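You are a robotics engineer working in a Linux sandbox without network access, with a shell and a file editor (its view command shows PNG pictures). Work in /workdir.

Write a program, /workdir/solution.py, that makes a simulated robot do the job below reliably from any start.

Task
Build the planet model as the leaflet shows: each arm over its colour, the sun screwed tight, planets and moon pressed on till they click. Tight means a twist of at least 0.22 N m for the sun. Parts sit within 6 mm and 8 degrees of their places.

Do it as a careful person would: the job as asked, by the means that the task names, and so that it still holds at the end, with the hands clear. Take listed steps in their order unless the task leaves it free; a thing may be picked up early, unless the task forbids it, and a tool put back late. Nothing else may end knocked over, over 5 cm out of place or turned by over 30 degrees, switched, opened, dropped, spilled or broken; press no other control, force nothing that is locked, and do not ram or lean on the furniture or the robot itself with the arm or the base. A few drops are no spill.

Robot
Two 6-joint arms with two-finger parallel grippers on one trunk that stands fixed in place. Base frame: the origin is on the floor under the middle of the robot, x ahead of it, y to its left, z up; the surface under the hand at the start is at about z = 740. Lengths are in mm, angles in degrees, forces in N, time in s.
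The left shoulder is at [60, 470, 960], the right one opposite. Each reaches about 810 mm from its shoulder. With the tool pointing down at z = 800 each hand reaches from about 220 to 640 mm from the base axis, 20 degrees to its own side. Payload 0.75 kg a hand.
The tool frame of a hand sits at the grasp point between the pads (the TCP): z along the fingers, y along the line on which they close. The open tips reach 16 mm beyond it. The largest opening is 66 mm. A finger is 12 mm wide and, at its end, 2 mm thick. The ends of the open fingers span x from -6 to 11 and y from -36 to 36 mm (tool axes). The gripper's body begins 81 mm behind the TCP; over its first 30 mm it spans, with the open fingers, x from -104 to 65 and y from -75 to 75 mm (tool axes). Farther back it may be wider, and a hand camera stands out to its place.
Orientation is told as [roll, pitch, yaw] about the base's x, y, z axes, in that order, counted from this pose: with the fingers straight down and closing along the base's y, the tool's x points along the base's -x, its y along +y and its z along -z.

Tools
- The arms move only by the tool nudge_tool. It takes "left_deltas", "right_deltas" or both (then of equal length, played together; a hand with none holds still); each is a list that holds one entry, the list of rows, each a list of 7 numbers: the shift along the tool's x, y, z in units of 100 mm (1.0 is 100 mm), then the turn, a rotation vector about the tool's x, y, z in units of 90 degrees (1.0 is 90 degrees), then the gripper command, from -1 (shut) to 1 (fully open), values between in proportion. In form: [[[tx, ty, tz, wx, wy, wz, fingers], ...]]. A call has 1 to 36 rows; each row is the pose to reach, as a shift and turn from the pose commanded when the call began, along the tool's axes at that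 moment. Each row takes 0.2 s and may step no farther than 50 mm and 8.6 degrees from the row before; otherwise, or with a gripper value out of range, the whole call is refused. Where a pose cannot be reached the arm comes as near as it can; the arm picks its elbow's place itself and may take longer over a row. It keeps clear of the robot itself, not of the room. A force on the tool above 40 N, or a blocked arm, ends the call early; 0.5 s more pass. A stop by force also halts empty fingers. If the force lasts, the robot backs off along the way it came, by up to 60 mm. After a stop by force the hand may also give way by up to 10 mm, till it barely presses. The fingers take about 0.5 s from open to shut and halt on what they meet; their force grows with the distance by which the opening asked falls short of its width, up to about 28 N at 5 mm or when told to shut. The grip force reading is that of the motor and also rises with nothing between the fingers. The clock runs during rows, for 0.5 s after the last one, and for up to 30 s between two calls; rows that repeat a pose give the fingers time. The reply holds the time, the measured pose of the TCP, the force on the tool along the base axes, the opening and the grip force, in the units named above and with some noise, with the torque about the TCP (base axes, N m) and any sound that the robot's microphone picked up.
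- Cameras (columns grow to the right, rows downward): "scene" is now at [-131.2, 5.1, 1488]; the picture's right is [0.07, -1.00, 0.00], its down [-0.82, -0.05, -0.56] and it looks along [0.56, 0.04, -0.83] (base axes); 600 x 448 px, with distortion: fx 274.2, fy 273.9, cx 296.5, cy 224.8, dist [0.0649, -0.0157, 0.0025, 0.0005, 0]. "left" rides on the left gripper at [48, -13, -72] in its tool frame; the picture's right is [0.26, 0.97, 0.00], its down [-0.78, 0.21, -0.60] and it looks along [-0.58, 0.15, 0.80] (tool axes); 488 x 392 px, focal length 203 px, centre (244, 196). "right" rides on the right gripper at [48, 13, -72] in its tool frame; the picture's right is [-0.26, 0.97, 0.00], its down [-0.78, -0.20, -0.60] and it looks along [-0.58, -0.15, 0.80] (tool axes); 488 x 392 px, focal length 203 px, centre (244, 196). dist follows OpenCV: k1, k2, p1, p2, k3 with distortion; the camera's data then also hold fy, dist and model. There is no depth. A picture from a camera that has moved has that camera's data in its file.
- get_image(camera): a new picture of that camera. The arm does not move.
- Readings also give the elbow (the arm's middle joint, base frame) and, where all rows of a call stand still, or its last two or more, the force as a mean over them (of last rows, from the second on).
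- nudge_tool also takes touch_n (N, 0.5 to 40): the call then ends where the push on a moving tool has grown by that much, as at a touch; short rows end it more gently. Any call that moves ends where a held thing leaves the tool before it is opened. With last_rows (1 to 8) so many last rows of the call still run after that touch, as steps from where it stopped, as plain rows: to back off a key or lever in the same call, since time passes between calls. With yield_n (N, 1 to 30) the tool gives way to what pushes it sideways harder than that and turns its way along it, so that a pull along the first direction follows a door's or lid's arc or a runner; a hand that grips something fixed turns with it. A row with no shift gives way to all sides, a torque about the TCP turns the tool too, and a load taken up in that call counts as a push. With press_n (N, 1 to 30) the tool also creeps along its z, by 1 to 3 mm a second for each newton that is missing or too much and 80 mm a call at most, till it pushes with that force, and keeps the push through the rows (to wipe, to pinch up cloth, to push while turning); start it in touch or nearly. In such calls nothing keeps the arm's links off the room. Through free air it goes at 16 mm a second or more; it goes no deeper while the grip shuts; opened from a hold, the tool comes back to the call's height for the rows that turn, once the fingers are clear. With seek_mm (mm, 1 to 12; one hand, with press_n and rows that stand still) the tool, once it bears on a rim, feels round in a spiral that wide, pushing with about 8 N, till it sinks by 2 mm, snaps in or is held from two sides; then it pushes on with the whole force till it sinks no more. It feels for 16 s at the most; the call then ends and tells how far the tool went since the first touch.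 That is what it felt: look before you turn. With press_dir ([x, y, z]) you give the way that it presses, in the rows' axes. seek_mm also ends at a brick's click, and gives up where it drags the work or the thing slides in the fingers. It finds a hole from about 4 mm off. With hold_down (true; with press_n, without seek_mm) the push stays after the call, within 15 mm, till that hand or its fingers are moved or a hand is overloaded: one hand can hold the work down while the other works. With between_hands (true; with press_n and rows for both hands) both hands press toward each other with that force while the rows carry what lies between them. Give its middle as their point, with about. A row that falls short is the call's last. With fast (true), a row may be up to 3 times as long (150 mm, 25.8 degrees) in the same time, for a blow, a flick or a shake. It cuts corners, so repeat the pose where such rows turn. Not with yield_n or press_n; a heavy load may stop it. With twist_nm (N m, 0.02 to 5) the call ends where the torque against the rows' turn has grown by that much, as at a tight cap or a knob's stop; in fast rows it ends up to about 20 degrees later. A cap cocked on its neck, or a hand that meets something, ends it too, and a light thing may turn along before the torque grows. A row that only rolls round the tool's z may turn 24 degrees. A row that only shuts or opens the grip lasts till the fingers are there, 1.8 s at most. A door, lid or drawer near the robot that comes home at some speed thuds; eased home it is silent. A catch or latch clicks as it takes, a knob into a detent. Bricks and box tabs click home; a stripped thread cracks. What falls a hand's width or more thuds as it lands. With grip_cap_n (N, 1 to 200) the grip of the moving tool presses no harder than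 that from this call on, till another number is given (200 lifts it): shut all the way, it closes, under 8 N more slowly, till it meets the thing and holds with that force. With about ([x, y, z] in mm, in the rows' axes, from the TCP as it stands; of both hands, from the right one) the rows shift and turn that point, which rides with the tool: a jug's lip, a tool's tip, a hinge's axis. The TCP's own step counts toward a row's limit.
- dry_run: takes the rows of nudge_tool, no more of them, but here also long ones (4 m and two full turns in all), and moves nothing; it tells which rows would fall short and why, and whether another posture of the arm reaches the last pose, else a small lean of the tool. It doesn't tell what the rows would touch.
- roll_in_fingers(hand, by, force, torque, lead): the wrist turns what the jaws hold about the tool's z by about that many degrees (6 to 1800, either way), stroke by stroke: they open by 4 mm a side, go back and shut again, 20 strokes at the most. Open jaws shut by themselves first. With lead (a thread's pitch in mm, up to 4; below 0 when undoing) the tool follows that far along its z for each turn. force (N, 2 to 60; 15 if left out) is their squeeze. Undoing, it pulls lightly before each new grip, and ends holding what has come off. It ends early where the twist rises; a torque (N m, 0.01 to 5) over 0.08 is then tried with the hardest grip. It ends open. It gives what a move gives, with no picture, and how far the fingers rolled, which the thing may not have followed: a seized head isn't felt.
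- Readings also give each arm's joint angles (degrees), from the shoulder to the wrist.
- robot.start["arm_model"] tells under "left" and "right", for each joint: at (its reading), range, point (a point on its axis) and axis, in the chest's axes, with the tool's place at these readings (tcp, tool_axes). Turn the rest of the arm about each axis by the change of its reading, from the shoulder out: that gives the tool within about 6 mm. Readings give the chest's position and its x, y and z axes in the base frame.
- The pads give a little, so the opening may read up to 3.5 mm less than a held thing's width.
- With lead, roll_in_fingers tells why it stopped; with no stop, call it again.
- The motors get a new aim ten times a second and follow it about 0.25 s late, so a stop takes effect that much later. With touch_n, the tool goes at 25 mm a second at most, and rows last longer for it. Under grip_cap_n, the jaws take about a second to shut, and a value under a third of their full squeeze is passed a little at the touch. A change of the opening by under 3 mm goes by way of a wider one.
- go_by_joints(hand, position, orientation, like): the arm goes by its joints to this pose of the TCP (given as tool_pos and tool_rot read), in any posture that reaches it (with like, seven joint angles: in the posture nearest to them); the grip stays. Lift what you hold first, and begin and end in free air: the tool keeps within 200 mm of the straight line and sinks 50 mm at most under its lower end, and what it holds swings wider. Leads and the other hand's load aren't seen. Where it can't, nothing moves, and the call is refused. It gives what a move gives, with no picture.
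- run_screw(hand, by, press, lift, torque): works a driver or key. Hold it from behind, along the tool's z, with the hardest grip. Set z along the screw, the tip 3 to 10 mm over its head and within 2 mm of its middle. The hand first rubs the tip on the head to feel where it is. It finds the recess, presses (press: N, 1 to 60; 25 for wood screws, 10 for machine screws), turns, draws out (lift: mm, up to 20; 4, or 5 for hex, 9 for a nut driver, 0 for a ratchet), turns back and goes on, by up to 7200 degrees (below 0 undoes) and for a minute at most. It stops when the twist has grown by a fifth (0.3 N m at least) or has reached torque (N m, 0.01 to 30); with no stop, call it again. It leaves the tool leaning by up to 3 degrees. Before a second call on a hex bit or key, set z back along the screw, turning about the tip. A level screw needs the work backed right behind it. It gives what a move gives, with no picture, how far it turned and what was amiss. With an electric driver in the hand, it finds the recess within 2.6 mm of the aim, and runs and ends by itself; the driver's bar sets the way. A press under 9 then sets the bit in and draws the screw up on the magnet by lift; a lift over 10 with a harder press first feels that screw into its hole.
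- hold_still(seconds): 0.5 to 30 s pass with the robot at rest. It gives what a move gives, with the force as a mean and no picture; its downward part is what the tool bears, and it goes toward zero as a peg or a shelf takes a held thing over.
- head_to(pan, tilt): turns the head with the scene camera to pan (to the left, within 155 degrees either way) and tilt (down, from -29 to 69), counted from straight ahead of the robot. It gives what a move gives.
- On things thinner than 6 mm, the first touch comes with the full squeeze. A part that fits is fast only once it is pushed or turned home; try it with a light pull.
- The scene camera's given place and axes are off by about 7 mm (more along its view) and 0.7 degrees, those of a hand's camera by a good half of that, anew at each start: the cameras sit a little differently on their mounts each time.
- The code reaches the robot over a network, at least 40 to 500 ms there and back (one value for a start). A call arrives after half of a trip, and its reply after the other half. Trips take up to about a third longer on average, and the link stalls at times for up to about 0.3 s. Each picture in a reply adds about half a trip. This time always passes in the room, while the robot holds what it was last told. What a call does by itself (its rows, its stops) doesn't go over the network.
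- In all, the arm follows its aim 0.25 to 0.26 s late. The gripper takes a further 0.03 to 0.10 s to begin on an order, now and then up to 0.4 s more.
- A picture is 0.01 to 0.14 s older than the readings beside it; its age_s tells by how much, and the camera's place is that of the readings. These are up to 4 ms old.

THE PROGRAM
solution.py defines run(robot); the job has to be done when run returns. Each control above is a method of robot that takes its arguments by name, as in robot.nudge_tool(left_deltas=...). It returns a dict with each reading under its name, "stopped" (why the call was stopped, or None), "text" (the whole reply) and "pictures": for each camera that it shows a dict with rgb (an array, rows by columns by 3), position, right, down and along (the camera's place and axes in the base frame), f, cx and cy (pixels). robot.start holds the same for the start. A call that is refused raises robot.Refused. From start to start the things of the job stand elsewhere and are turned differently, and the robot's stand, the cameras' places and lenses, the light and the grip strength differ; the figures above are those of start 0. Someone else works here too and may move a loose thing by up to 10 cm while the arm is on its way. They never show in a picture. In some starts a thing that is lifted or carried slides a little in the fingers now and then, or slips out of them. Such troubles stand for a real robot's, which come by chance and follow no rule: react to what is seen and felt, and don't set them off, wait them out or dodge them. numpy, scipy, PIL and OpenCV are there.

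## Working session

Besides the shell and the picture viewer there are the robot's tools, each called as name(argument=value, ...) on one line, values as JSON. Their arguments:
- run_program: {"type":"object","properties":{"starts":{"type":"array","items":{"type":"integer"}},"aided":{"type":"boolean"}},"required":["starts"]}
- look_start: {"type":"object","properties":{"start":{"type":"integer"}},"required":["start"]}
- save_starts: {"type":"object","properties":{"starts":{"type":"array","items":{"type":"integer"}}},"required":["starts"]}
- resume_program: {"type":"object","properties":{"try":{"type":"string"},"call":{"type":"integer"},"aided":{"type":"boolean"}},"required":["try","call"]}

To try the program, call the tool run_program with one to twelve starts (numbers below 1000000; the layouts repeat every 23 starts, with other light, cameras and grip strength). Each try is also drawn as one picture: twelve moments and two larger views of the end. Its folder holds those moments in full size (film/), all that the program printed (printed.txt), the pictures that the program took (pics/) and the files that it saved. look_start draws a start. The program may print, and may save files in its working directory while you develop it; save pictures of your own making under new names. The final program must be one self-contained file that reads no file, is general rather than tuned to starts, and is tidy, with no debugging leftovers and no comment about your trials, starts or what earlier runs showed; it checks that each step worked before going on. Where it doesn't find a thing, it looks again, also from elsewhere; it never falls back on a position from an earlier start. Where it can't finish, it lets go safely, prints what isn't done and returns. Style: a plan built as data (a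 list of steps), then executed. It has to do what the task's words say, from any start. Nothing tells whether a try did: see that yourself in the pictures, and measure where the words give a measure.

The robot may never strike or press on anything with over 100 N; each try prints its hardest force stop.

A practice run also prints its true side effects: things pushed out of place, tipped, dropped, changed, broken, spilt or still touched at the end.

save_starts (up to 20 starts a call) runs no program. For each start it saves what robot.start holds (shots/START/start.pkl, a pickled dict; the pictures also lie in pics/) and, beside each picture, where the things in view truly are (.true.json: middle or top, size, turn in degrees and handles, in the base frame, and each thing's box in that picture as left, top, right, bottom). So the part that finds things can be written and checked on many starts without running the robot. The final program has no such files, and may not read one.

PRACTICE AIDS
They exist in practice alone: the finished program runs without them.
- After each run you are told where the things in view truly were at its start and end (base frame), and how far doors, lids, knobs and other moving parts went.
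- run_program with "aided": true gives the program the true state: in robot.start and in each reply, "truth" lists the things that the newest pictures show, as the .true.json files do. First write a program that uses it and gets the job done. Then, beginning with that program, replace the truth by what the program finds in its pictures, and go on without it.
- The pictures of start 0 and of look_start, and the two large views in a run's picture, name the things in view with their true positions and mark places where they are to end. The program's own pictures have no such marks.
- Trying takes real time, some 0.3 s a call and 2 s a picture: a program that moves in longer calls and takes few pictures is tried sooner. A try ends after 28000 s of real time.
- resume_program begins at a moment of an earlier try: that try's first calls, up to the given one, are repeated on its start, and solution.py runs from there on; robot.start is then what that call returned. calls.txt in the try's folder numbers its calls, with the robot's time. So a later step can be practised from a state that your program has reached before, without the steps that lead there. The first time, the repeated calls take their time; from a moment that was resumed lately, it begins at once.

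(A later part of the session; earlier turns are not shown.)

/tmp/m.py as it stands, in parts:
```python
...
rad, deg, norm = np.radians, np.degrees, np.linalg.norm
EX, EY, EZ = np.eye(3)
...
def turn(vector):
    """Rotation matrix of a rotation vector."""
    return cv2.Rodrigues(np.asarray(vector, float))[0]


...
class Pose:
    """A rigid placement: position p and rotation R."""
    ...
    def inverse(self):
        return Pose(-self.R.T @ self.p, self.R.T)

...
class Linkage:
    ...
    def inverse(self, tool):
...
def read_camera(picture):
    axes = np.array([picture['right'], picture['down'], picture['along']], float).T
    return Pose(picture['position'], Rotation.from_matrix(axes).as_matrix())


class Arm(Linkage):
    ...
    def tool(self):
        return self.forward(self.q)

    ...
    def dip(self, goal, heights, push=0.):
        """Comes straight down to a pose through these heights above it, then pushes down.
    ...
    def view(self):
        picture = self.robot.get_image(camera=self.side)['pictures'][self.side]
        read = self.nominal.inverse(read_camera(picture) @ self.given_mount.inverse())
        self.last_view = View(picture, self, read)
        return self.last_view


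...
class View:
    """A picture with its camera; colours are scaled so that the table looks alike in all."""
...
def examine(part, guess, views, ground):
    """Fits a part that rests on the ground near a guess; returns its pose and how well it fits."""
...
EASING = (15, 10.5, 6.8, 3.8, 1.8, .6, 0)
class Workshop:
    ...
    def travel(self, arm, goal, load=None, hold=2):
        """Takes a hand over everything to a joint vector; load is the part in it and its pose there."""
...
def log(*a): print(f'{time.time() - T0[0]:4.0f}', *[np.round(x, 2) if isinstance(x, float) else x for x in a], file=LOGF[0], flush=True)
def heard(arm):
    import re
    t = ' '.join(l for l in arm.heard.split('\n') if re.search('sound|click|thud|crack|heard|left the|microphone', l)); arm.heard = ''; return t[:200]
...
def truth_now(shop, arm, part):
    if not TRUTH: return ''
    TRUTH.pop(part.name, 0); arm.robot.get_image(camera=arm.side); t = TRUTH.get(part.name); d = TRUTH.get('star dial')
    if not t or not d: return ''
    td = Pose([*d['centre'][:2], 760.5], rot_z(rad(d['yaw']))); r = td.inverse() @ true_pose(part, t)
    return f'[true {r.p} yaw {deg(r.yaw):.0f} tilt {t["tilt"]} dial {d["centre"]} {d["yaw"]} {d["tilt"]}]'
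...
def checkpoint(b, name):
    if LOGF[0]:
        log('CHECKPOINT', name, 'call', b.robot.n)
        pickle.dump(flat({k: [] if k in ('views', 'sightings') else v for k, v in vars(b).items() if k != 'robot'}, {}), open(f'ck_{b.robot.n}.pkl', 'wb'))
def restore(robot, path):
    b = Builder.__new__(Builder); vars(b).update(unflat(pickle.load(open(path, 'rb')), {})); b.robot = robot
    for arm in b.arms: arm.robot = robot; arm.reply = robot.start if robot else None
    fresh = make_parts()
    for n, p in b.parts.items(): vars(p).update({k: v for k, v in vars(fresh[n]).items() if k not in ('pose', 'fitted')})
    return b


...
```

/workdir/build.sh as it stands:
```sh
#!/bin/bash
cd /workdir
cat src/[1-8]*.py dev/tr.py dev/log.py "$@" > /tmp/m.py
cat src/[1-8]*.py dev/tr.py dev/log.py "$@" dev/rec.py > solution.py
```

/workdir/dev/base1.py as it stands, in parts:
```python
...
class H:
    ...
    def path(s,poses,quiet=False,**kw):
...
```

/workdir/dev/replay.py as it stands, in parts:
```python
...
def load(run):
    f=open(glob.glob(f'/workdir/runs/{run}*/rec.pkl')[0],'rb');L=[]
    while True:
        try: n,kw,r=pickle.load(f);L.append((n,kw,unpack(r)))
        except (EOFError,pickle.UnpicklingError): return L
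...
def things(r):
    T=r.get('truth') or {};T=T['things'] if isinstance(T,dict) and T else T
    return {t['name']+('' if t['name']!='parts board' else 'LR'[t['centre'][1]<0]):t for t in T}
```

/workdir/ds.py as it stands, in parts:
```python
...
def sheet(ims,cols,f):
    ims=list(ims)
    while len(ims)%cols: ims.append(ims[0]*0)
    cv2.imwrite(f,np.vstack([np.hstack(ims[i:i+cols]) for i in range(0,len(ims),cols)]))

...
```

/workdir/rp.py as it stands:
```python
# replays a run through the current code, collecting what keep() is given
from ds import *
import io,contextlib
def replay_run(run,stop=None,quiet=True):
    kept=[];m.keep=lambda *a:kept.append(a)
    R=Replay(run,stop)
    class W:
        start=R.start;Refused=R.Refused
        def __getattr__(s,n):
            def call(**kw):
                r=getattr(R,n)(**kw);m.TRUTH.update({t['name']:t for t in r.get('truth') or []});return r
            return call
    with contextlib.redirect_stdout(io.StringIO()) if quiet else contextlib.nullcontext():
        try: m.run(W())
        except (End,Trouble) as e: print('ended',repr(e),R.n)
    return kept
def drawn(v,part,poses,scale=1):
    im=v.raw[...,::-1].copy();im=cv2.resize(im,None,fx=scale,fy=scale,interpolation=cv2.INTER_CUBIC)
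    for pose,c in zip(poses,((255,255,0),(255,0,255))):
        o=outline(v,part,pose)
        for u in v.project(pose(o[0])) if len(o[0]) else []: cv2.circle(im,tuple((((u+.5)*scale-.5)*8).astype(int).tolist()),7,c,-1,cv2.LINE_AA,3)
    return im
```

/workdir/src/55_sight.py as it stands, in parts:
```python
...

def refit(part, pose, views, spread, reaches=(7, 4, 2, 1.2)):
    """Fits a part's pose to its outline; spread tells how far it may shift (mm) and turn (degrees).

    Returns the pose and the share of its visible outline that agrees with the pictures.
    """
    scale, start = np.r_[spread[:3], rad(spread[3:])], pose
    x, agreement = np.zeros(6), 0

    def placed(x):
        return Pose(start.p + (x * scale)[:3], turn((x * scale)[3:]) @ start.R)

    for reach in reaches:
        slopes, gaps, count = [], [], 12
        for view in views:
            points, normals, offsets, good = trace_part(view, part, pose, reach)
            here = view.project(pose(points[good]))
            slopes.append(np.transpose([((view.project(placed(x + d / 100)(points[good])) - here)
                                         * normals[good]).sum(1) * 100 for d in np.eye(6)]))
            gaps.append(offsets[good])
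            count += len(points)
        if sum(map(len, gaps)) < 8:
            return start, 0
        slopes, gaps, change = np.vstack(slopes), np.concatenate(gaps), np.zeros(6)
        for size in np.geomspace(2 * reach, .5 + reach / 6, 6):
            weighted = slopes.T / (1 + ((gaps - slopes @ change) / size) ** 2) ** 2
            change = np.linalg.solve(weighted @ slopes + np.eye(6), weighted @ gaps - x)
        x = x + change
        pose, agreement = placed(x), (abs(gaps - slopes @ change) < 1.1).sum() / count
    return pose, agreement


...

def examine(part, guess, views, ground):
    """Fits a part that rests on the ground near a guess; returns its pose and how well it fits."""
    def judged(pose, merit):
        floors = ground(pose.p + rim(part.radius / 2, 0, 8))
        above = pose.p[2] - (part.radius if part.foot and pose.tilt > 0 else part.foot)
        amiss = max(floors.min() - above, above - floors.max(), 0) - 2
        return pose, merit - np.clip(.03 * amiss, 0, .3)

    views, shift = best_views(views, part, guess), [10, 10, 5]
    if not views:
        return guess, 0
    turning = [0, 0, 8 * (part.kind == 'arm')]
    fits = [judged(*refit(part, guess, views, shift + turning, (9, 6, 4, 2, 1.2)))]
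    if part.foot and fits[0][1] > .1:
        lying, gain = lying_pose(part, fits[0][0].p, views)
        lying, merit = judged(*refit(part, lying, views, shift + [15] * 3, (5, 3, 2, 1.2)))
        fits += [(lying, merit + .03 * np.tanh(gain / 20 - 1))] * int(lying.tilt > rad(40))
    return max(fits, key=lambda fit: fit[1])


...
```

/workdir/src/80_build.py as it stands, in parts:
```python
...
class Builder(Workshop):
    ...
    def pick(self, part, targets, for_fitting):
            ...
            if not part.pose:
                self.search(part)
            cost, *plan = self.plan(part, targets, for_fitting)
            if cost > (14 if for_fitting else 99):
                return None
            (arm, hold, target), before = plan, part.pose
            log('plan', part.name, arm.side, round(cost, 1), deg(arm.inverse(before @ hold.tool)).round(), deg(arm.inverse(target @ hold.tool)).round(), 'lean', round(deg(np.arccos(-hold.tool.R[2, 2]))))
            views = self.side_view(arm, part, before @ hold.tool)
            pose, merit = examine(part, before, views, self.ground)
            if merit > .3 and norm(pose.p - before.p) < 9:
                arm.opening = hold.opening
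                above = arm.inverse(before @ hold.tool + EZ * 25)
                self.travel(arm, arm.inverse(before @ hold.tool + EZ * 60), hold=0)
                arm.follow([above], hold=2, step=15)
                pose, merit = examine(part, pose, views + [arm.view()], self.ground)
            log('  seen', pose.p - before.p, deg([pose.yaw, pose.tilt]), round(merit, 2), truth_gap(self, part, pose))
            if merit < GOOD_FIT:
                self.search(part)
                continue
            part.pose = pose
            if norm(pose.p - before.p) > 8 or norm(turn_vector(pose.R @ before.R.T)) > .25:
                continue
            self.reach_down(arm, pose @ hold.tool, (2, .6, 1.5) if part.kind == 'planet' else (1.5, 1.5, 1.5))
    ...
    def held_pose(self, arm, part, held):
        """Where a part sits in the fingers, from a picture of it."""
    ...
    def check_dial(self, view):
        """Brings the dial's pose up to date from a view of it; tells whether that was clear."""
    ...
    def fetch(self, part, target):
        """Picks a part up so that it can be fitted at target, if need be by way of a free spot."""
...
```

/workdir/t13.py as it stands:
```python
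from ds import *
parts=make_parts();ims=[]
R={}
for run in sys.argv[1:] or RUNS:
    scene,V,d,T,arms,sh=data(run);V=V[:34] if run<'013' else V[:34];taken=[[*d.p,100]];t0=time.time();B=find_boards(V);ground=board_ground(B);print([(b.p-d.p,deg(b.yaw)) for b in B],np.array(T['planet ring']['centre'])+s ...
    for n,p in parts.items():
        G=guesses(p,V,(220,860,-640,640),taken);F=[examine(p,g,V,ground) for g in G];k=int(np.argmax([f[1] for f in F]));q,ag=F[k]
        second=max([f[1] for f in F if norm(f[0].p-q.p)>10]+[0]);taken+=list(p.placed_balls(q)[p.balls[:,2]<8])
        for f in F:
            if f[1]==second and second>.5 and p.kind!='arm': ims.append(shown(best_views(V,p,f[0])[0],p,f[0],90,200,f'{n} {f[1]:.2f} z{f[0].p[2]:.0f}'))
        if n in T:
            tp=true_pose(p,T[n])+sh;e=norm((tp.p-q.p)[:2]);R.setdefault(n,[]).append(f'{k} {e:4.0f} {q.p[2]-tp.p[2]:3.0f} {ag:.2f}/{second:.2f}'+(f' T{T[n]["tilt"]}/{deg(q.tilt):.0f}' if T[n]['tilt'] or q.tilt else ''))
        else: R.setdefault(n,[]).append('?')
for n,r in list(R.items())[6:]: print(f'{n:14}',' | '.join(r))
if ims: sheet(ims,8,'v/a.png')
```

```bash
cd /workdir; grep -v found runs/018_start0/log.txt | grep -v " dip" | cut -c1-190; grep -A12 -e "CHECKPOINT slid" runs/018_start24/log.txt | head -3
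```

```text
 140 calibrated 18 [0.2 0.2 0.3 0.1 0.1 0. ] [523.6  40.9 760.5] -84.87
 169 site [325.   10.  760.5] 2.4
 171 plan grey planet right 3.6 [ 57.  37.  93. -10.  47.  79.] [ 56.  28. 111.   9.  35. -55.] lean 8
 192   seen [-0.2 -0.2 -0.7] [0. 0.] 0.82 [err [ 0.9 -0.2 -0.6] tilt 0]
 195   grip 13.3 [ 3.6 -0.3  9.3]
 200   held [0. 0. 0.] [0. 0. 0.] 0
 209   down [ 1.1 -0.2 -0.5] [-0.2 -0.9  6.9]
 215 plan grey arm left 4.7 [-51.  46.  77.   0.  57.   7.] [-35.  28. 114.   0.  38.  -0.] lean 0
 227   seen [ 0.1 -0.2 -0.4] [91.3  0. ] 0.66 [err [0.6 0.4 0.1] tilt 0]
 232   grip 21.0 [ 3.8 -0.8 18.3]
 237   held [-0.8  0.2 -0.2] [-0.   0.5 -0.1] 0.61
 248   down [ 2.  -2.5  0.5] [ 3.5 -1.1  8.7]
 256 slide left 1.0 [-42.  58.  42.  -4.  65.  14.] [-61.  36.  86.   2.  44.  -7.]
 260   dial 119 [ 0.4 -0.3  0. ] 0.03
 275   slid 9.7 [-2.9 -2.8  0. ] [10.3 -5.3 -1. ]
 281   dial 121 [0.3 0.4 0. ] -0.32
 379 calibrated 32 [0.2 0.2 0.2 0.1 0.1 0. ] [322.    7.5 760.5] -85.24
 379 CHECKPOINT slid call 154
 379 plan yellow arm left 3.2 [-21.  27. 117.  25.  29. -73.] [-66.  44.  76.  17.  56. -80.] lean 15
 395   seen [ 0.   0.9 -2.1] [1.5 0. ] 0.79 [err [ 0.6  1.6 -1.4] tilt 0]
 403   grip 21.4 [ 4.2  0.1 19.7]
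 409   held [ 0.1  0.1 -0.7] [ 0.  -0.3 -0.1] 0.78
 417   held [-0.1  0.1  0.2] [ 0.   0.1 -0. ] 0.84
 417   dial 119 [-0. -0.  0.] 0.0
 420    free [ 0.7 -0.8 -0. ]
 426    peck [0. 0.] [ 0.7  0.5 -3.2] [ 2.2 -0.5  1.8] 
 432   seat [ 0.8 -0.5  1.9] [-3.9  4.  15.3]  [true [ 0.1  0.3 10.5] yaw 59 tilt 0 dial [326.0, 8.0, 802.0] -85.0 0]
 439   after [true [ 1.4  1.6 -0.5] yaw 60 tilt 3 dial [326.0, 8.0, 802.0] -85.0 0]
 439 CHECKPOINT yellow call 178
 439 plan orange arm left 2.5 [-31.  48.  73.   0.  59.  22.] [-60.  47.  68.   0.  66. -65.] lean 0
 446   seen [-1.2 -0.6  0.7] [96.7  0. ] 0.88 [err [0.2 0.4 0.3] tilt 0]
 452   grip 20.9 [ 2.4 -1.  19.1]
 456   held [-0.5  0.3 -0.1] [-0.   0.9 -0.4] 0.82
 462   held [ 0.3  0.1 -0.7] [-0.2 -0.6  0. ] 0.83
 462   dial 94 [ 0.3 -0.1  0. ] 0.0
 465    free [ 1.3  0.3 -0. ]
 470    peck [0. 0.] [-0.4  0.5 -5.7] [-0.2  1.   1.2] 
 476   seat [ 0.4 -0.4 -0.5] [-0.3  0.1 15.5]  [true [-0.6 -0.3 18.5] yaw -120 tilt 0 dial [326.0, 7.0, 802.0] -85.0 0]
 483   after [true [-1.8 -2.2 14.5] yaw -120 tilt 3 dial [326.0, 7.0, 802.0] -85.0 0]
 483 CHECKPOINT orange call 200
 483 plan red arm left 2.7 [-23.  60.  50. -11.  59.  42.] [-56.  40.  78. -16.  55.  68.] lean 15
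 490   seen [-1.  -0.3  0.3] [89.9  0. ] 0.95 [err [-0.  -0.1 -0. ] tilt 0]
 500   grip 21.1 [ 4.1 -0.2 20.3]
 504   held [-0.9  0.2 -0.4] [-0.2  0.7 -0.4] 0.87
 509   held [ 0.3  0.1 -0.2] [-0.2  0.1 -0.1] 0.83
 509   dial 87 [-0.3  0.1  0. ] -0.01
 512    free [ 1.5 -0.7 -0. ]
 518    peck [0. 0.] [-0.4 -0.2 -2.1] [ 1.  -1.   2.2] 
 524   seat [ 0.3 -0.3 -0.8] [ 0.3 -0.7  8.7]  [true [-0.1 -0.4 29.5] yaw 120 tilt 1 dial [326.0, 8.0, 802.0] -85.0 0]
 532   after [true [-2.   0.8 27.5] yaw 120 tilt 3 dial [326.0, 7.0, 802.0] -85.0 0]
 532 CHECKPOINT red call 223
 532 plan blue arm left 2.7 [-44.  21. 129.   0.  30. -24.] [-61.  45.  67.   0.  69.  55.] lean 0
 539   seen [-0.6  0.3 -1.7] [-49.   0.] 0.85 [err [ 0.6 -1.2 -0.4] tilt 0]
 545   grip 21.1 [ 3.4  0.5 18.9]
 550   held [-0.1  0.1 -0.2] [ 0.  -0.1 -0.1] 0.56
 557   held [ 0.1 -0.1 -0.1] [-0.  -0.9 -0.1] 0.72
 557   dial 104 [-0.1 -0.1  0. ] 0.04
 560    free [ 0.6 -0.4 -0. ]
 565    peck [0. 0.] [-0.1 -0.2 -3.9] [-0.3 -0.8  2.2] 
 570   seat [-0.  -0.3 -1.1] [ 0.4  0.3 11.5]  [true [ 1.5 -0.7 41.5] yaw -60 tilt 1 dial [326.0, 8.0, 802.0] -85.0 0]
 578   after [true [-0.5 -1.5 38.5] yaw -60 tilt 3 dial [326.0, 7.0, 802.0] -85.0 0]
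 578 CHECKPOINT blue call 245
 578 plan green arm left 2.8 [ -9.  29. 111.  -0.  40. -41.] [-60.  44.  66.   0.  70.  -5.] lean 0
 586   seen [-1.6 -0.4 -0.4] [1.6 0. ] 0.91 [err [ 0.4 -0.6 -0.1] tilt 0]
 593   grip 21.2 [ 1.8  1.1 19.8]
 599   held [-0.5  0.2  0.2] [ 0.1 -0.6 -0.1] 0.72
 607   held [0.2 0.  0. ] [ 0.   0.5 -0. ] 0.67
 607   dial 100 [ 0.3 -0.2  0. ] -0.05
 610    free [ 1.  -2.2 -0. ]
 616    peck [0. 0.] [-0.1  0.3 -2.5] [ 0.2 -0.3  0.8] 
 620   seat [ 0.3 -0.6 -1.2] [ 0.2 -0.8 13.5]  [true [ 0.6 -0.2 55.5] yaw -1 tilt 0 dial [326.0, 8.0, 802.0] -85.0 0]
 630   after [true [ 1.6 -0.8 52.5] yaw -0 tilt 3 dial [326.0, 8.0, 802.0] -85.0 0]
 630 CHECKPOINT green call 267
 630 plan grey arm left 2.5 [-35.  29. 113.  -0.  37.   0.] [-60.  43.  65.   0.  72.  -5.] lean 0
 636   seen [-0.7  0.4  0.9] [115.1   0.6] 0.79 [err [-0.5  0.7  0.3] tilt 0]
 642   grip 21.3 [ 1.7  0.8 18. ]
 647   held [-0.1  0.1  0.6] [-0.1  1.6 -0. ] 0.66
 652   held [-0.2 -0.   0.5] [-0.1  0.3 -0.2] 0.72
 652   dial 77 [-0.3 -0.1  0. ] -0.04
 655    free [ 0.3 -0.9 -0. ]
 662    peck [0. 0.] [ 0.2 -0.4 -2.5] [ 2.5 -1.6  1.5] 
 667   seat [ 0.5 -0.  -1.7] [ 2.  -1.9 13.4]  [true [ 0.4 -0.1 65.5] yaw -180 tilt 1 dial [326.0, 8.0, 802.0] -85.0 0]
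 677   after [true [-0.7 -1.  66.5] yaw -180 tilt 3 dial [326.0, 8.0, 802.0] -85.0 0]
 677 CHECKPOINT grey call 289
 677 plan brass collar left 2.7 [ -4.  21. 130.  -0.  29.  26.] [-60.  42.  64.   0.  74.  -5.] lean 0
 686   seen [ 0.  -0.5 -0.4] [0. 0.] 0.86 [err [ 1.  -0.1 -1.8] tilt 0]
 691   grip 20.7 [ 2.4  0.7 18.7]
 695   held [-0.3  0.1 -0.5] [-0.  0.  0.] 0.64
 704   held [-0.8  0.2  0.3] [ 0.   0.9 -0. ] 0.38
 704   dial 84 [0.3 0.3 0. ] 0.06
 707    free [ 0.7 -0.6 -0. ]
 715    peck [0. 0.] [-0.1  0.3 -2.9] [ 1.4 -1.   2.2] 
 718   seat [-0.1  0.1 -2. ] [-1.4  3.   1.9]  [true [ 0.   0.  79.5] yaw 110 tilt 1 dial [326.0, 8.0, 802.0] -85.0 0]
 725   after [true [ 0.   0.  79.5] yaw 110 tilt 1 dial [326.0, 8.0, 802.0] -85.0 0]
 729 CHECKPOINT collar call 312
 729 real 729 {'nudge_tool': 594, 'head_to': 2, 'get_image': 93} calls 312
 369 CHECKPOINT slid call 147
 369 plan yellow arm left 2.2 [-19.  35. 100.  -2.  38.  12.] [-59.  48.  69.  -0.  56.   0.] lean 8
 375   seen [  0.6  -2.6 -10. ] [0.1 0. ] 0.61 [err [-1.1 -2.5 -9.7] tilt 0]
```

```bash
cd /workdir; grep -A200 "CHECKPOINT slid" runs/018_start25/log.txt | grep -v " dip" | grep -e plan -e peck -e seat -e held -e free| cut -c1-170
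```

```text
 419 plan yellow arm left 3.0 [-17.  26. 116.  10.  33. -56.] [-62.  44.  76.   8.  57. -69.] lean 8
 446   held [ 0.6  0.1 -1. ] [-0.   0.2  0. ] 0.77
 451   held [-0.  -0.  -0.2] [ 0.  -0.7  0. ] 0.78
 454    free [ 2.   0.2 -0. ]
 460    peck [0. 0.] [-0.6  0.1 -4.4] [ 0.1 -0.4  1.9] 
 466   seat [ 0.7 -0.4  4. ] [-6.1  6.1 19.8]  [true [ 0.9  0.9 12.5] yaw 60 tilt 0 dial [323.0, 17.0, 802.0] -87.0 0]
 474 plan orange arm right 3.0 [ 7. 36. 98.  1. 46. -0.] [ 62.  51.  59.   0.  70. 119.] lean 0
 493   held [ 0.3  0.1 -0.4] [ 0.1  1.6 -0.1] 0.83
 500   held [ 0.7  0.1 -0.7] [0.1 0.8 0.1] 0.85
 503    free [ 0.3  1.3 -0. ]
 508    peck [0. 0.] [ 0.2  1.  -3.7] [1.2 3.6 2.3] 
 512   seat [0.4 0.5 0.8] [-1.  -1.  14.8]  [true [-0.6  0.7 17.5] yaw -120 tilt 1 dial [323.0, 17.0, 802.0] -87.0 0]
 521 plan red arm left 3.3 [-27.  37.  95.  -0.  48. -21.] [ -60.   43.   72.   -0.   65. -122.] lean 0
 540   held [ 0.6  0.1 -0.4] [0. 1. 0.] 0.72
 547   held [-0.  0.  0.] [ 0.   0.2 -0. ] 0.74
 550    free [ 0.3 -0.5 -0. ]
 555    peck [0. 0.] [-0.3 -0.9 -3.7] [ 3.  -4.3  3. ] 
 562   seat [ 0.2 -0.4 -0.7] [-2.4  0.4 14.2]  [true [ 1.5 -0.4 31.5] yaw 120 tilt 1 dial [323.0, 17.0, 802.0] -87.0 0]
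 570 plan blue arm left 2.6 [-20.  25. 121.  -0.  34. -40.] [-60.  43.  70.  -0.  67. -62.] lean 0
 589   held [0.2 0.  0.7] [ 0. -1. -0.] 0.8
 596   held [-0.4 -0.   0.3] [-0.1 -1.7  0.2] 0.55
 600    free [ 1.6 -1.2 -0. ]
 607    peck [0. 0.] [-0.7 -0.  -3.5] [ 1.5 -3.2  2.9] 
 613   seat [ 0.4 -0.4 -0.7] [-1.8  1.8 13.3]  [true [ 0.2  1.4 42.5] yaw -60 tilt 2 dial [323.0, 17.0, 802.0] -87.0 0]
 622 plan green arm left 2.9 [ -9.  28. 113.  -0.  39.  21.] [-60.  42.  70.  -0.  68.  57.] lean 0
 641   held [ 0.5  0.1 -0.2] [-0.  -0.4  0.2] 0.67
 649   held [ 0.4 -0.1 -0.3] [-0.1  0.3 -0. ] 0.68
 652    free [ 0.8  0.4 -0. ]
 659    peck [0. 0.] [ 0.9  1.1 -5.8] [1.1 1.7 1.3] 
 665   seat [ 0.8 -0.3 -0.8] [-0.2  0.5 16.7]  [true [ 0.6  0.4 54.5] yaw 0 tilt 1 dial [323.0, 17.0, 802.0] -87.0 0]
 673 plan grey arm left 2.3 [-16.  64.  41.  -0.  76. -45.] [-60.  41.  69.  -0.  70.  57.] lean 0
 697   held [1.8 0.  1.1] [ 0.2  0.7 -1.4] 0.79
 708   held [0.1 0.1 0.1] [ 0.   0.3 -0.2] 0.69
 711    free [ 1.   0.3 -0. ]
 719    peck [0. 0.] [ 0.9  0.2 -4.4] [ 0.1 -0.4  2.5] 
 724   seat [ 0.8 -0.2 -1.1] [-2.4  1.2 11.7]  [true [ 0.5  0.8 67.5] yaw 179 tilt 1 dial [323.0, 17.0, 802.0] -87.0 0]
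 732 plan brass collar left 2.4 [  1.  26. 119.  -0.  35.  61.] [-60.  40.  68.  -0.  72.  -3.] lean 0
 752   held [ 0.2  0.1 -0. ] [ 0.   0.2 -0. ] 0.47
 763   held [ 0.3  0.1 -0.1] [0.  0.2 0. ] 0.27
 766    free [ 1.1  0.4 -0. ]
 772    peck [0. 0.] [ 0.5  0.7 -3.1] [-1.2  3.4  6.9] 
 776   seat [ 0.3  0.1 -1.4] [-1.5  2.3  5. ]  [true [ 0.1  1.  79.5] yaw -126 tilt 0 dial [323.0, 17.0, 802.0] -87.0 0]
```

```bash
cd /workdir; cat > tl.py <<'E'
# timeline of true moves in a run
import sys;sys.path[:0]=['/tmp','dev'];from replay import *
L=load(sys.argv[1]);last={};names=sys.argv[2:]
for i,(n,kw,r) in enumerate(L):
    if isinstance(r,str): continue
    for k,t in things(r).items():
        if names and not any(x in k for x in names): continue
        c=np.array(t['centre'])
        if k in last and (np.linalg.norm(c-last[k][1])>3 or abs(t['tilt']-last[k][2])>6): print(last[k][0],'->',i,r['clock'],k,last[k][1],c,'yaw',t['yaw'],'tilt',t['tilt'])
        last[k]=(i,c,t['tilt'])
    if 'thud' in r['text'] or 'click' in r['text'] or 'crack' in r['text']: print(i,[l for l in r['text'].split('\n') if 'thud' in l or 'click' in l or 'crack' in l])
E
python3 tl.py 018_start0 planet sun moon; grep -A12 -e "CHECKPOINT slid" runs/018_start30/log.txt | head -4; python3 - <<'E'
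from rp import *
for run in ('018_start0',):
    L=load(run)
    for i,(n,kw,r) in enumerate(L[75:112],75):
        print(i,r['clock'],n,[k[0] for k in kw if 'delt' in k],r['left_tool_pos'],r['right_tool_pos'],r['right_gripper_width'],r['right_ft_force'])
E
```

```text
76 -> 77 150.7 blue planet [ 374. -119.  754.] [430. -55. 752.] yaw -51.0 tilt 108
77 -> 78 152.5 blue planet [430. -55. 752.] [436. -47. 749.] yaw -44.0 tilt 70
81 -> 82 157.6 grey planet [333. -90. 751.] [335. -89. 766.] yaw -16.0 tilt 0
82 -> 83 159.4 grey planet [335. -89. 766.] [336. -87. 804.] yaw -16.0 tilt 1
84 -> 85 163.1 grey planet [336. -87. 804.] [ 276. -120.  805.] yaw 103.0 tilt 0
85 -> 86 164.4 grey planet [ 276. -120.  805.] [ 275. -122.  768.] yaw 103.0 tilt 0
86 -> 87 167.2 grey planet [ 275. -122.  768.] [ 276. -122.  751.] yaw 103.0 tilt 0
114 -> 115 217.7 blue planet [436. -47. 749.] [261. -85. 750.] yaw 135.0 tilt 83
 468 CHECKPOINT slid call 177
 469 plan yellow arm left 2.2 [-28.  30. 108.  -1.  34.   4.] [-62.  47.  69.   0.  56.  -1.] lean 8
 477   seen [ 0.3 -1.6 -9.6] [-0.7  0. ] 0.68 [err [ 3.2 -2.5 -7.7] tilt 0]
Traceback (most recent call last):
75 149.5 nudge_tool ['r'] [296.0, 510.7, 1061.6] [386.8, -68.3, 829.9] 66.0 [-0.1, 0.2, 1.4]Traceback (most recent call last):
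  File "<stdin>", line 5, in <module>
KeyError: 'clock'
```

```bash
cd /workdir; python3 - <<'E'
from rp import *
L=load('018_start0')
for i,(n,kw,r) in enumerate(L[72:82],72):
    if n=='nudge_tool': print(i,r['clock'],n,[len(v[0]) for k,v in kw.items() if 'delt' in k],r['right_tool_pos'],r['right_tool_rot'],r['right_gripper_width'],r['right_ft_force'],things(r).get('blue planet',{}).get('centre'))
    else: print(i,n,things(r).get('blue planet',{}).get('centre'))
ims=[L[i][2]['pictures']['right']['rgb'][...,::-1] for i in range(72,82) if L[i][0]=='get_image'][:2]
sheet(ims,2,'v/a.png')
E
sed -i 's/r\[.clock.\]/r.get("clock")/' tl.py
```

```text
72 get_image [374.0, -119.0, 754.0]
73 123.1 nudge_tool [8] [328.3, -45.1, 911.7] [0.1, 0.1, 57.4] 66.0 [-2.7, -5.5, -0.8] [374.0, -119.0, 754.0]
74 get_image [374.0, -119.0, 754.0]
75 149.5 nudge_tool [11] [386.8, -68.3, 829.9] [0.7, -8.1, -13.7] 66.0 [-0.1, 0.2, 1.4] [374.0, -119.0, 754.0]
76 get_image [374.0, -119.0, 754.0]
77 150.7 nudge_tool [2] [336.8, -87.0, 825.8] [1.0, -8.1, -13.8] 28.9 [3.1, 4.4, -0.4] [430.0, -55.0, 752.0]
78 152.5 nudge_tool [6] [335.5, -91.3, 790.1] [0.9, -7.5, -14.2] 28.9 [0.0, -0.7, 1.2] [436.0, -47.0, 749.0]
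79 get_image [436.0, -47.0, 749.0]
80 155.1 nudge_tool [9] [335.3, -89.2, 762.9] [1.0, -7.7, -14.2] 28.9 [1.1, 1.3, 1.5] [436.0, -47.0, 749.0]
81 156.2 nudge_tool [2] [335.3, -89.6, 762.6] [1.0, -7.5, -14.1] 13.3 [-1.3, 0.4, 2.8] [436.0, -47.0, 749.0]
```

View /workdir/v/a.png

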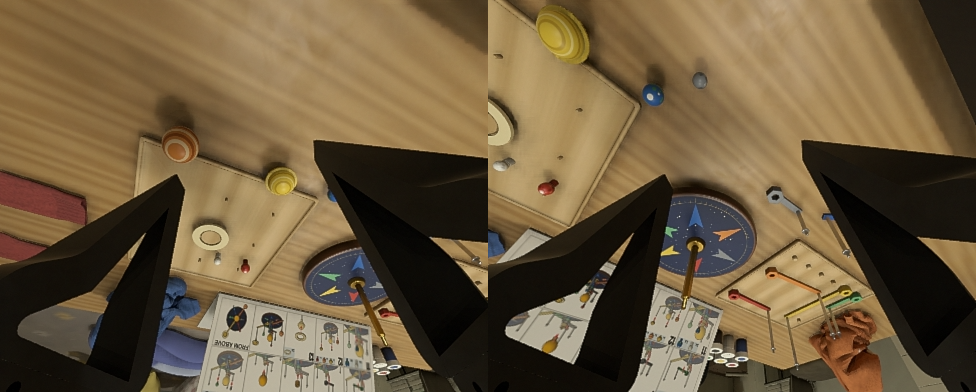

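```bash
cd /workdir; cat >> rp.py <<'E'
def from_ck(run,ck):
    "builder restored at a checkpoint, and the later calls' views"
    b=restore(None,glob.glob(f'/workdir/runs/{run}*/ck_{ck}.pkl')[0]);L=load(run);V={};arms={a.side:a for a in b.arms};T={}
    for i,(n,kw,r) in enumerate(L):
        if isinstance(r,str): continue
        T={**T,**things(r)}
        if n!='get_image':
            for a in b.arms: a.reply=r
        elif kw['camera']!='scene' and i>ck:
            a=arms[kw['camera']];pic=r['pictures'][a.side];V[i]=View(pic,a,a.nominal.inverse(read_camera(pic)@a.given_mount.inverse()));V[i].T=T
    return b,V,L
E
python3 - <<'E'
from rp import *
ims=[]
for run,ck in(('018_start24',glob.glob('runs/018_start24/ck_*')[0].split('_')[-1][:-4]),('018_start30',177)):
    b,V,L=from_ck(run,int(ck));p=b.parts['yellow arm'];vs=list(V.values())[:2];print(list(V),p.pose.p,b.ground(p.pose.p))
    a,_=examine(p,p.pose,vs[:1],b.ground);c,mer=examine(p,a,vs,b.ground);print(a.p,_,c.p,mer)
    ims+=[cv2.resize(drawn(v,p,[c,p.pose],2),None,fx=.66,fy=.66,interpolation=cv2.INTER_AREA) for v in vs]
sheet(ims,2,'v/a.png')
E
```

```text
[150] [490.76 318.21 746.49] 746.0
[491.37 315.6  736.45] 0.6137365533783179 [491.42 315.17 735.  ] 0.5602087039238733
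[180] [438.69 270.3  747.91] 746.0
[438.97 268.66 738.33] 0.6800574089257636 [439.06 268.17 736.47] 0.6291422035200137
```

View /workdir/v/a.png

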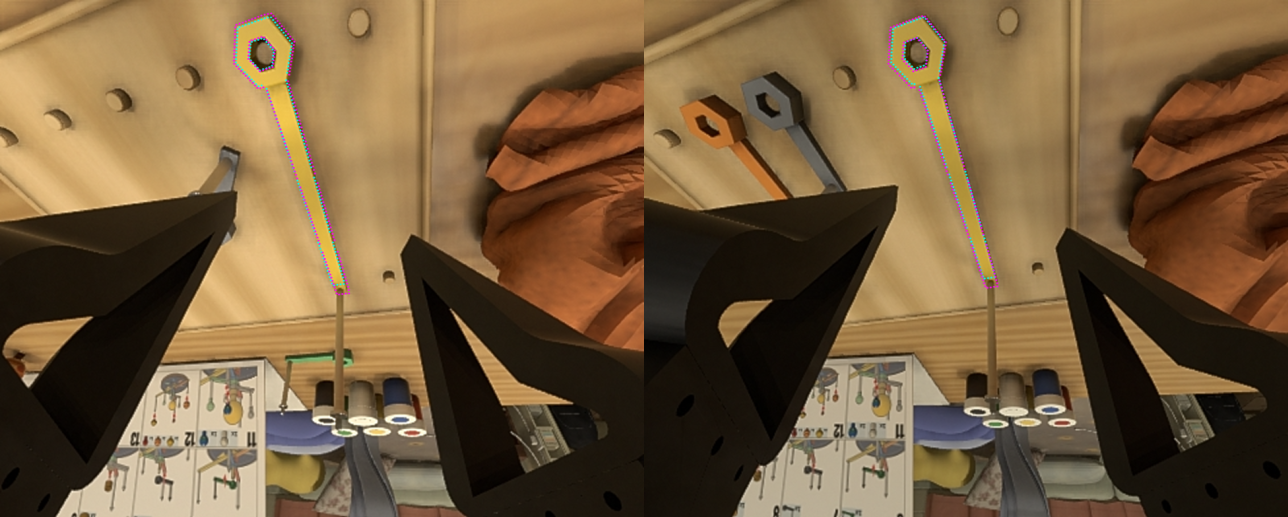

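```bash
cd /workdir; cat > sub.py <<'E'
def sub(f,a,b):
    f='/workdir/'+f;s=open(f).read();assert s.count(a)==1,(f,a,s.count(a));open(f,'w').write(s.replace(a,b))
E
python3 - <<'E'
from sub import sub
sub('src/55_sight.py','''    x, agreement = np.zeros(6), 0

    def placed(x):
        return Pose(start.p + (x * scale)[:3], turn((x * scale)[3:]) @ start.R)
''','''    x, agreement = np.zeros(6), 0

    def placed(x):
        return Pose(start.p + (x * scale)[:3], turn((x * scale)[3:]) @ start.R)
''')
sub('src/55_sight.py','''        slopes, gaps, change = np.vstack(slopes), np.concatenate(gaps), np.zeros(6)
        for size in np.geomspace(2 * reach, .5 + reach / 6, 6):
            weighted = slopes.T / (1 + ((gaps - slopes @ change) / size) ** 2) ** 2
            change = np.linalg.solve(weighted @ slopes + np.eye(6), weighted @ gaps - x)
        x = x + change
''','''        gaps, change = np.concatenate(gaps), np.zeros(7)
        slopes = np.c_[np.vstack(slopes), np.full(len(gaps), OUTLINE_BIAS)]
        for size in np.geomspace(2 * reach, .5 + reach / 6, 6):
            weighted = slopes.T / (1 + ((gaps - slopes @ change) / size) ** 2) ** 2 * 40 / (40 + len(gaps))
            change = np.linalg.solve(weighted @ slopes + np.eye(7), weighted @ gaps - np.r_[x, 0])
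        x = x + change[:6]
''')
sub('src/55_sight.py','''def refit(part''','''OUTLINE_BIAS = .4       # pixels by which a whole outline may seem wider or narrower than it is


def refit(part''')
sub('src/55_sight.py','''def examine(part, guess, views, ground):
    """Fits a part that rests on the ground near a guess; returns its pose and how well it fits."""''','''def examine(part, guess, views, ground, rise=5.):
    """Fits a part that rests on the ground, about rise off a guess; returns its pose and how well it fits."""''')
sub('src/55_sight.py','''[10, 10, 5]''','''[10, 10, rise]''')
sub('src/80_build.py','''examine(part, before, views, self.ground)''','''examine(part, before, views, self.ground, 1)''')
sub('src/80_build.py','''views + [arm.view()], self.ground)''','''views + [arm.view()], self.ground, 1.5)''')
E
cat > dev/t_sun.py <<'E'


def run(robot):
    b = restore(robot, '/workdir/runs/018_start25/ck_324.pkl')
    for a in b.arms: a.lost = True
    sun = b.parts['sun']
    place = Pose(EZ * (94 + sun.foot))
    arm, held, target = b.fetch(sun, b.dial @ place)
    place = b.dial.inverse() @ target
    b.travel(arm, arm.inverse(b.dial @ place @ held.inverse() + EZ * 50), (sun, held))
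    b.held_pose(arm, sun, held)
    b.check_dial(arm.last_view)
    seat = b.dial @ place @ held.inverse()
    fix = np.zeros(3)
    for k in range(2):
        miss = arm.dip(seat + EZ * 13.5 + fix, EASING); fix -= (miss + fix) * [1, 1, 0] * (1, .6)[k]; log('free', arm.tool.p - seat.p, truth_now(b, arm, sun))
    arm.dip(seat + EZ * 6 + fix, [16, 11, 8, 6, 4.5, 3, 1.5, 0], 3); log('down', arm.tool.p - seat.p, arm.force, heard(arm), truth_now(b, arm, sun))
    checkpoint(b, 'sun on stud')
    for k in range(6):
        r = robot.roll_in_fingers(hand=arm.side, by=360, lead=1, force=15); arm.reply = r
        log('roll', arm.tool.p - seat.p, deg(arm.q), arm.width, arm.force, r[arm.side + '_torque'], r['stopped'], [l for l in r['text'].split('\n') if not l.startswith(('left_', 'right_', 'chest', 'head'))], truth_now(b, arm, sun))
E
./build.sh dev/t_sun.py; python3 t13.py 2>&1 | tail -20 | cut -c1-200
```

```text
[(array([ 68.03, 288.08, -20.5 ]), np.float64(0.0)), (array([  70.03, -273.92,  -20.5 ]), np.float64(0.0))] [-0.03  0.92 17.  ]
[(array([-13.03, 259.27, -20.49]), np.float64(0.0)), (array([ -21.03, -298.73,  -20.49]), np.float64(-1.0))] [ 5.03 -1.27 16.99]
[(array([-60.36, 287.52, -20.49]), np.float64(0.0)), (array([ -58.36, -272.48,  -20.49]), np.float64(0.0))] [ 0.36  0.48 16.99]
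[(array([ -5.76, 279.49, -20.5 ]), np.float64(0.0)), (array([  -3.76, -280.51,  -20.5 ]), np.float64(0.0))] [-1.24  0.51 17.  ]
[(array([ -1.91, 283.31, -20.5 ]), np.float64(0.0)), (array([  -3.91, -280.69,  -20.5 ]), np.float64(0.0))] [-1.09  0.69 17.  ]
[(array([-21.67, 269.43, -20.51]), np.float64(0.0)), (array([ -23.67, -290.57,  -20.51]), np.float64(0.0))] [ 0.67  0.57 17.01]
[(array([ -0.22, 277.01, -20.51]), np.float64(0.0)), (array([  -6.22, -282.99,  -20.51]), np.float64(-1.0))] [ 4.22 -0.01 17.01]
sun            0    1  -1 0.85/0.19 | ? | 0    1  -0 0.83/0.15 | 2    2  -1 0.90/0.00 | 3    3  -2 0.88/0.10 | 0    1   1 0.78/0.21 | 0    3  -0 0.89/0.21
yellow planet  2    2   0 0.82/0.00 | 3    5  -1 0.74/0.00 | 0    3   1 0.48/0.14 T57/83 | 0    2  -1 0.89/0.15 | 0    2   0 0.72/0.26 | 0    2   1 0.86/0.29 T57/58 | 0    4  -1 0.88/0.26
orange planet  0    2  -2 0.70/0.09 T61/57 | 0    5   1 0.71/0.18 T82/72 | 0    1  -1 0.84/0.19 | 2    1  -1 0.75/0.09 | 0    4  -1 0.83/0.19 T79/79 | 0    1  -1 0.77/0.17 | 0    1  -1 0.69/0.16
red planet     0    1  -0 0.84/0.43 | 0    3  -0 0.80/0.29 | 0    1   1 0.86/0.35 | 0    1   0 0.87/0.13 | 0    1   0 0.79/0.21 | 0    1   1 0.83/0.27 | 0    3  -1 0.72/0.00
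blue planet    0    1  -1 0.85/0.25 | 0    2  -0 0.85/0.36 | 0    4  -0 0.82/0.29 T70/71 | 0    1   0 0.86/0.31 | 0    0   1 0.87/0.37 | 0    1   1 0.80/0.32 | 0    3  -0 0.86/0.27
green planet   0    1  -2 0.87/0.00 | 0    4   1 0.78/0.20 | 2    1  -1 0.73/0.21 | 0    1  -1 0.81/0.07 | 0    1  -0 0.88/0.42 | 0    0  -0 0.74/0.28 | 3    1  -0 0.79/0.18
grey planet    1  101  11 0.64/0.48 T78/0 | 0    2   1 0.81/0.42 | 0    1  -1 0.73/0.67 | 0    3  -0 0.76/0.61 | 1    2  -1 0.81/0.42 | 0    1   1 0.82/0.65 | 0    4  -1 0.79/0.57
white moon     0  102  -6 0.45/0.38 T0/84 | 1    4   3 0.77/0.00 T82/66 | 1    1   0 0.78/0.35 | 1    2  -1 0.72/0.30 | 1    1  -1 0.69/0.26 | 0    0   0 0.73/0.37 | 0    4  -1 0.80/0.26
brass collar   0    1  -1 0.90/0.19 | 0    4  -1 0.73/0.22 | 0    2  -1 0.84/0.00 | 0    1   0 0.88/0.19 | 0    1  -1 0.89/0.18 | 0    2  -1 0.87/0.16 | 0    2  -0 0.90/0.17
planet ring    0    1  -1 0.88/0.00 | 0    3   0 0.93/0.00 | 2    0  -0 0.84/0.00 | 2    2  -0 0.86/0.00 | 3    1   0 0.87/0.00 | 1    1   0 0.92/0.00 | 0    2  -0 0.88/0.00
```

resume_program(try="018_start25", call=324, aided=true)

```text
start 25: the program ran to its end; ended at 1027 s after 32 calls; force stops 0; side effects: orrery sun is still touched; picture: runs/019_start25/film.png
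truly, at the start (base frame, mm): star dial middle [567.0, 46.0, 802.0], turned -88.0 degrees; yellow arm middle [513.0, 370.0, 799.0], turned 0.0 degrees; orange arm middle [314.0, -14.0, 785.0], turned -68.0 degrees; red arm middle [501.0, 233.0, 791.0], turned -36.0 degrees; blue arm middle [352.0, 307.0, 780.0], turned -130.0 degrees; green arm middle [466.0, 410.0, 778.0], turned 0.0 degrees; grey arm middle [611.0, 290.0, 774.0], turned -121.0 degrees; planet ring middle [517.0, -266.0, 757.0], turned -91.0 degrees; brass collar middle [416.0, 474.0, 747.0], turned 147.0 degrees; yellow planet middle [320.0, -222.0, 761.0], turned 102.0 degrees; orange planet middle [403.0, -340.0, 770.0], turned 99.0 degrees; red planet middle [609.0, -100.0, 752.0], turned -154.0 degrees; blue planet middle [617.0, -224.0, 760.0], turned 2.0 degrees; white moon middle [444.0, -96.0, 750.0], turned -16.0 degrees; green planet middle [436.0, -58.0, 754.0], turned 89.0 degrees; grey planet middle [517.0, -83.0, 751.0], turned 109.0 degrees
truly, at the end (base frame, mm): star dial middle [322.0, 11.0, 802.0], turned -89.0 degrees; yellow arm middle [390.0, -27.0, 821.0], turned -29.0 degrees; orange arm middle [267.0, 41.0, 825.0], turned 151.0 degrees; red arm middle [365.0, 37.0, 837.0], turned 31.0 degrees; blue arm middle [276.0, -18.0, 842.0], turned -149.0 degrees; green arm middle [322.0, -21.0, 848.0], turned -89.0 degrees; grey arm middle [321.0, 33.0, 856.0], turned 91.0 degrees; planet ring middle [517.0, -266.0, 757.0], turned -91.0 degrees; brass collar middle [322.0, 10.0, 847.0], turned 142.0 degrees; yellow planet middle [320.0, -222.0, 761.0], turned 102.0 degrees; orange planet middle [403.0, -340.0, 770.0], turned 99.0 degrees; white moon middle [444.0, -96.0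, 750.0], turned -16.0 degrees; green planet middle [370.0, -121.0, 754.0], turned -13.0 degrees; grey planet middle [517.0, -83.0, 751.0], turned 109.0 degrees; sun middle [322.0, 11.0, 892.0], turned -47.0 degrees; parts board middle [517.0, -266.0, 749.0], turned -91.0 degrees
```

```bash
cd /workdir; cat runs/019_start25/log.txt | cut -c1-600; python3 tl.py 019_start25 sun dial
```

```text
   0 plan sun right 0.5 [ 33.  34.  93.   0.  53. -27.] [62. 46. 49.  0. 85. -1.] lean 0
   9   seen [-0.4 -0.1  0.5] [0. 0.] 0.88 
  11    dip [2.  1.7 8. ]
  13    dip [1.4 0.5 0.9]
  15   grip 50.4 [-1.5 -0.6  6.3]
  20   held [ 1.4  0.3 -0.1] [-0.1 -0.   0. ] 0.71
  25   held [ 1.6  0.3 -0.4] [ 0.1 -0.   0. ] 0.77
  25   dial 54 [ 0.6 -0.6  0. ] 0.43
  30 free [-1.   0.3  9. ] 
  36 free [ 1.2 -1.   4.1] 
  45 down [ 1.6 -1.6  4.6] [2.5 1.5 7.2]  
  45 CHECKPOINT sun on stud call 20
 111 roll [ 4.2 -2.3 -3.2] [ 60.5  47.3  46.9   1.8  87.9 174.6] 65.9 [-1.6 -3.  -1.7] [0.06, -0.09, -0.02] None ['clock: 741.7', 'fingers rolled: 173.0', 'strokes: 5'] 
 170 roll [ 1.3 -2.  -6.3] [ 60.9  47.4  47.3   1.7  87.7 169.2] 48.0 [ 2.2  6.7 -0.7] [-0.14, -0.02, 0.04] the arm has no room for the strokes ['clock: 798.4', 'fingers rolled: 23.0', 'strokes: 3', 'stopped: the arm has no room for the strokes'] 
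 223 roll [  0.4  -2.2 -19.1] [ 60.7  47.3  50.    2.4  84.9 174.7] 45.3 [1.4 6.4 9.7] [-0.17, -0.02, 0.07] the arm has no room for the strokes ['clock: 854.8', 'fingers rolled: 33.0', 'strokes: 3', 'stopped: the arm has no room for the strokes'] 
 278 roll [ -1.   -6.9 -20.3] [ 60.7  47.3  50.2   2.   86.  174.8] 66.1 [-4.2 -5.4 -2.2] [0.09, -0.1, -0.01] None ['clock: 914.2', 'fingers rolled: 45.0', 'strokes: 3'] 
 328 roll [ -0.7  -6.1 -19.7] [ 60.5  47.4  50.    2.6  86.  174.7] 44.7 [1.7 6.6 1.4] [-0.07, 0.17, 0.05] the arm has no room for the strokes ['clock: 972.5', 'fingers rolled: 40.0', 'strokes: 3', 'stopped: the arm has no room for the strokes'] 
 381 roll [  0.   -4.3 -19.5] [ 60.3  47.3  50.1   3.3  85.3 174.7] 45.1 [1.3 5.4 6.8] [-0.1, -0.09, 0.06] the arm has no room for the strokes ['clock: 1026.8', 'fingers rolled: 3.0', 'strokes: 3', 'stopped: the arm has no room for the strokes'] 
 381 real 381 {'go_by_joints': 1, 'nudge_tool': 37, 'get_image': 17, 'roll_in_fingers': 326} calls 32
```

```bash
cd /workdir; python3 - <<'E'
from rp import *
L=load('019_start25')
for i,(n,kw,r) in enumerate(L[:24]):
    if n!='get_image': print(i,r['clock'],n,[len(v[0]) for k,v in kw.items() if 'delt' in k],r['right_tool_pos'],r['right_joint angles'],r['right_gripper_width'],r['right_ft_force'],r.get('right_mean force'),len(r.get('truth') or []))
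    else: print(i,n,len(r.get('truth') or []))
ims=[L[i][2]['pictures']['right']['rgb'][...,::-1] for i in range(len(L)) if L[i][0]=='get_image'][1:4:2]
sheet(ims,2,'v/a.png')
E
ls runs/019_start25 runs/019_start25/film
```

```text
0 649.9 start [] [297.7, -515.6, 1065.5] [-10.9, -26.6, 0.0, 114.9, 0.1, 85.0, -0.9] 29.9 [0.6, 0.9, -0.4] None 16
1 650.8 go_by_joints [] [298.0, -517.0, 1066.5] [-10.9, -26.8, 0.0, 114.9, -0.3, 84.8, -0.9] 29.9 [0.9, 0.2, -2.1] None 16
2 654.5 nudge_tool [15] [421.1, -169.6, 851.6] [40.4, 30.8, 0.0, 86.1, -1.8, 63.9, -19.5] 66.0 [-5.8, -4.0, 0.1] [-4.33, -3.78, 0.19] 16
3 get_image 16
4 656.0 nudge_tool [2] [438.1, -220.5, 845.2] [33.9, 28.8, 0.0, 91.0, -1.2, 61.4, -26.2] 66.0 [5.6, 4.7, -1.2] None 16
5 657.8 nudge_tool [6] [439.3, -222.8, 811.4] [33.7, 32.1, 0.0, 92.7, -1.7, 56.2, -26.3] 66.0 [1.0, 0.7, 1.5] [1.36, 0.99, 1.93] 16
6 get_image 16
7 660.7 nudge_tool [9] [438.3, -220.5, 786.6] [33.8, 35.1, 0.0, 92.9, -1.1, 53.2, -26.5] 66.0 [0.3, 1.2, 2.4] None 16
8 663.4 nudge_tool [10] [439.6, -220.6, 793.7] [33.8, 34.5, 0.0, 92.4, -1.3, 54.5, -26.4] 66.0 [0.2, 0.2, 2.1] None 16
9 664.6 nudge_tool [2] [440.0, -220.4, 793.5] [33.7, 34.5, 0.0, 92.4, -1.2, 54.3, -26.5] 50.4 [0.3, 0.3, 11.5] [0.15, 0.42, 7.79] 16
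10 666.1 nudge_tool [4] [436.8, -222.8, 797.7] [33.7, 34.2, 0.0, 92.0, -1.2, 56.4, -26.3] 50.4 [0.3, -0.1, -3.1] None 16
11 667.9 nudge_tool [6] [433.9, -226.3, 825.3] [33.5, 31.4, 0.0, 91.0, -1.2, 61.7, -26.5] 50.4 [-1.2, -1.3, -3.7] [-0.82, -0.7, -3.51] 16
12 get_image 16
13 671.2 nudge_tool [12] [318.6, 16.0, 940.9] [62.2, 47.1, 0.0, 39.1, -0.5, 96.4, -0.5] 50.4 [-5.0, -10.2, -2.8] [-5.32, -9.74, -2.72] 16
14 get_image 16
15 674.0 nudge_tool [9] [321.7, 16.3, 912.4] [62.0, 46.2, 0.0, 46.3, -0.7, 89.0, -1.7] 50.4 [4.8, 8.1, 6.1] None 16
16 get_image 16
17 676.7 nudge_tool [9] [323.9, 15.0, 907.6] [61.8, 47.0, 0.0, 45.7, -0.9, 89.5, -1.9] 50.4 [4.3, 6.3, -0.7] None 16
18 get_image 16
19 680.0 nudge_tool [12] [324.3, 14.4, 908.0] [61.6, 46.3, 0.0, 47.0, -0.7, 88.5, -1.8] 50.4 [2.5, 1.5, 7.2] None 16
20 get_image 16
21 741.7 roll_in_fingers [] [326.8, 13.7, 900.1] [60.9, 47.1, 0.0, 46.8, 0.5, 88.1, 175.1] 65.9 [-1.6, -3.0, -1.7] [-1.31, -0.98, -2.08] 16
22 get_image 16
23 798.4 roll_in_fingers [] [323.9, 14.0, 897.1] [61.3, 47.3, 0.0, 47.1, 0.3, 88.1, 169.7] 48.0 [2.2, 6.7, -0.7] None 16
runs/019_start25:
calls.txt
ck_20.pkl
film
film.png
log.txt
pics
printed.txt
rec.pkl
solution.py

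runs/019_start25/film:
00_0s.png
01_38s.png
02_65s.png
03_102s.png
04_162s.png
05_229s.png
06_287s.png
07_404s.png
08_558s.png
09_798s.png
10_914s.png
11_1027s.png
```

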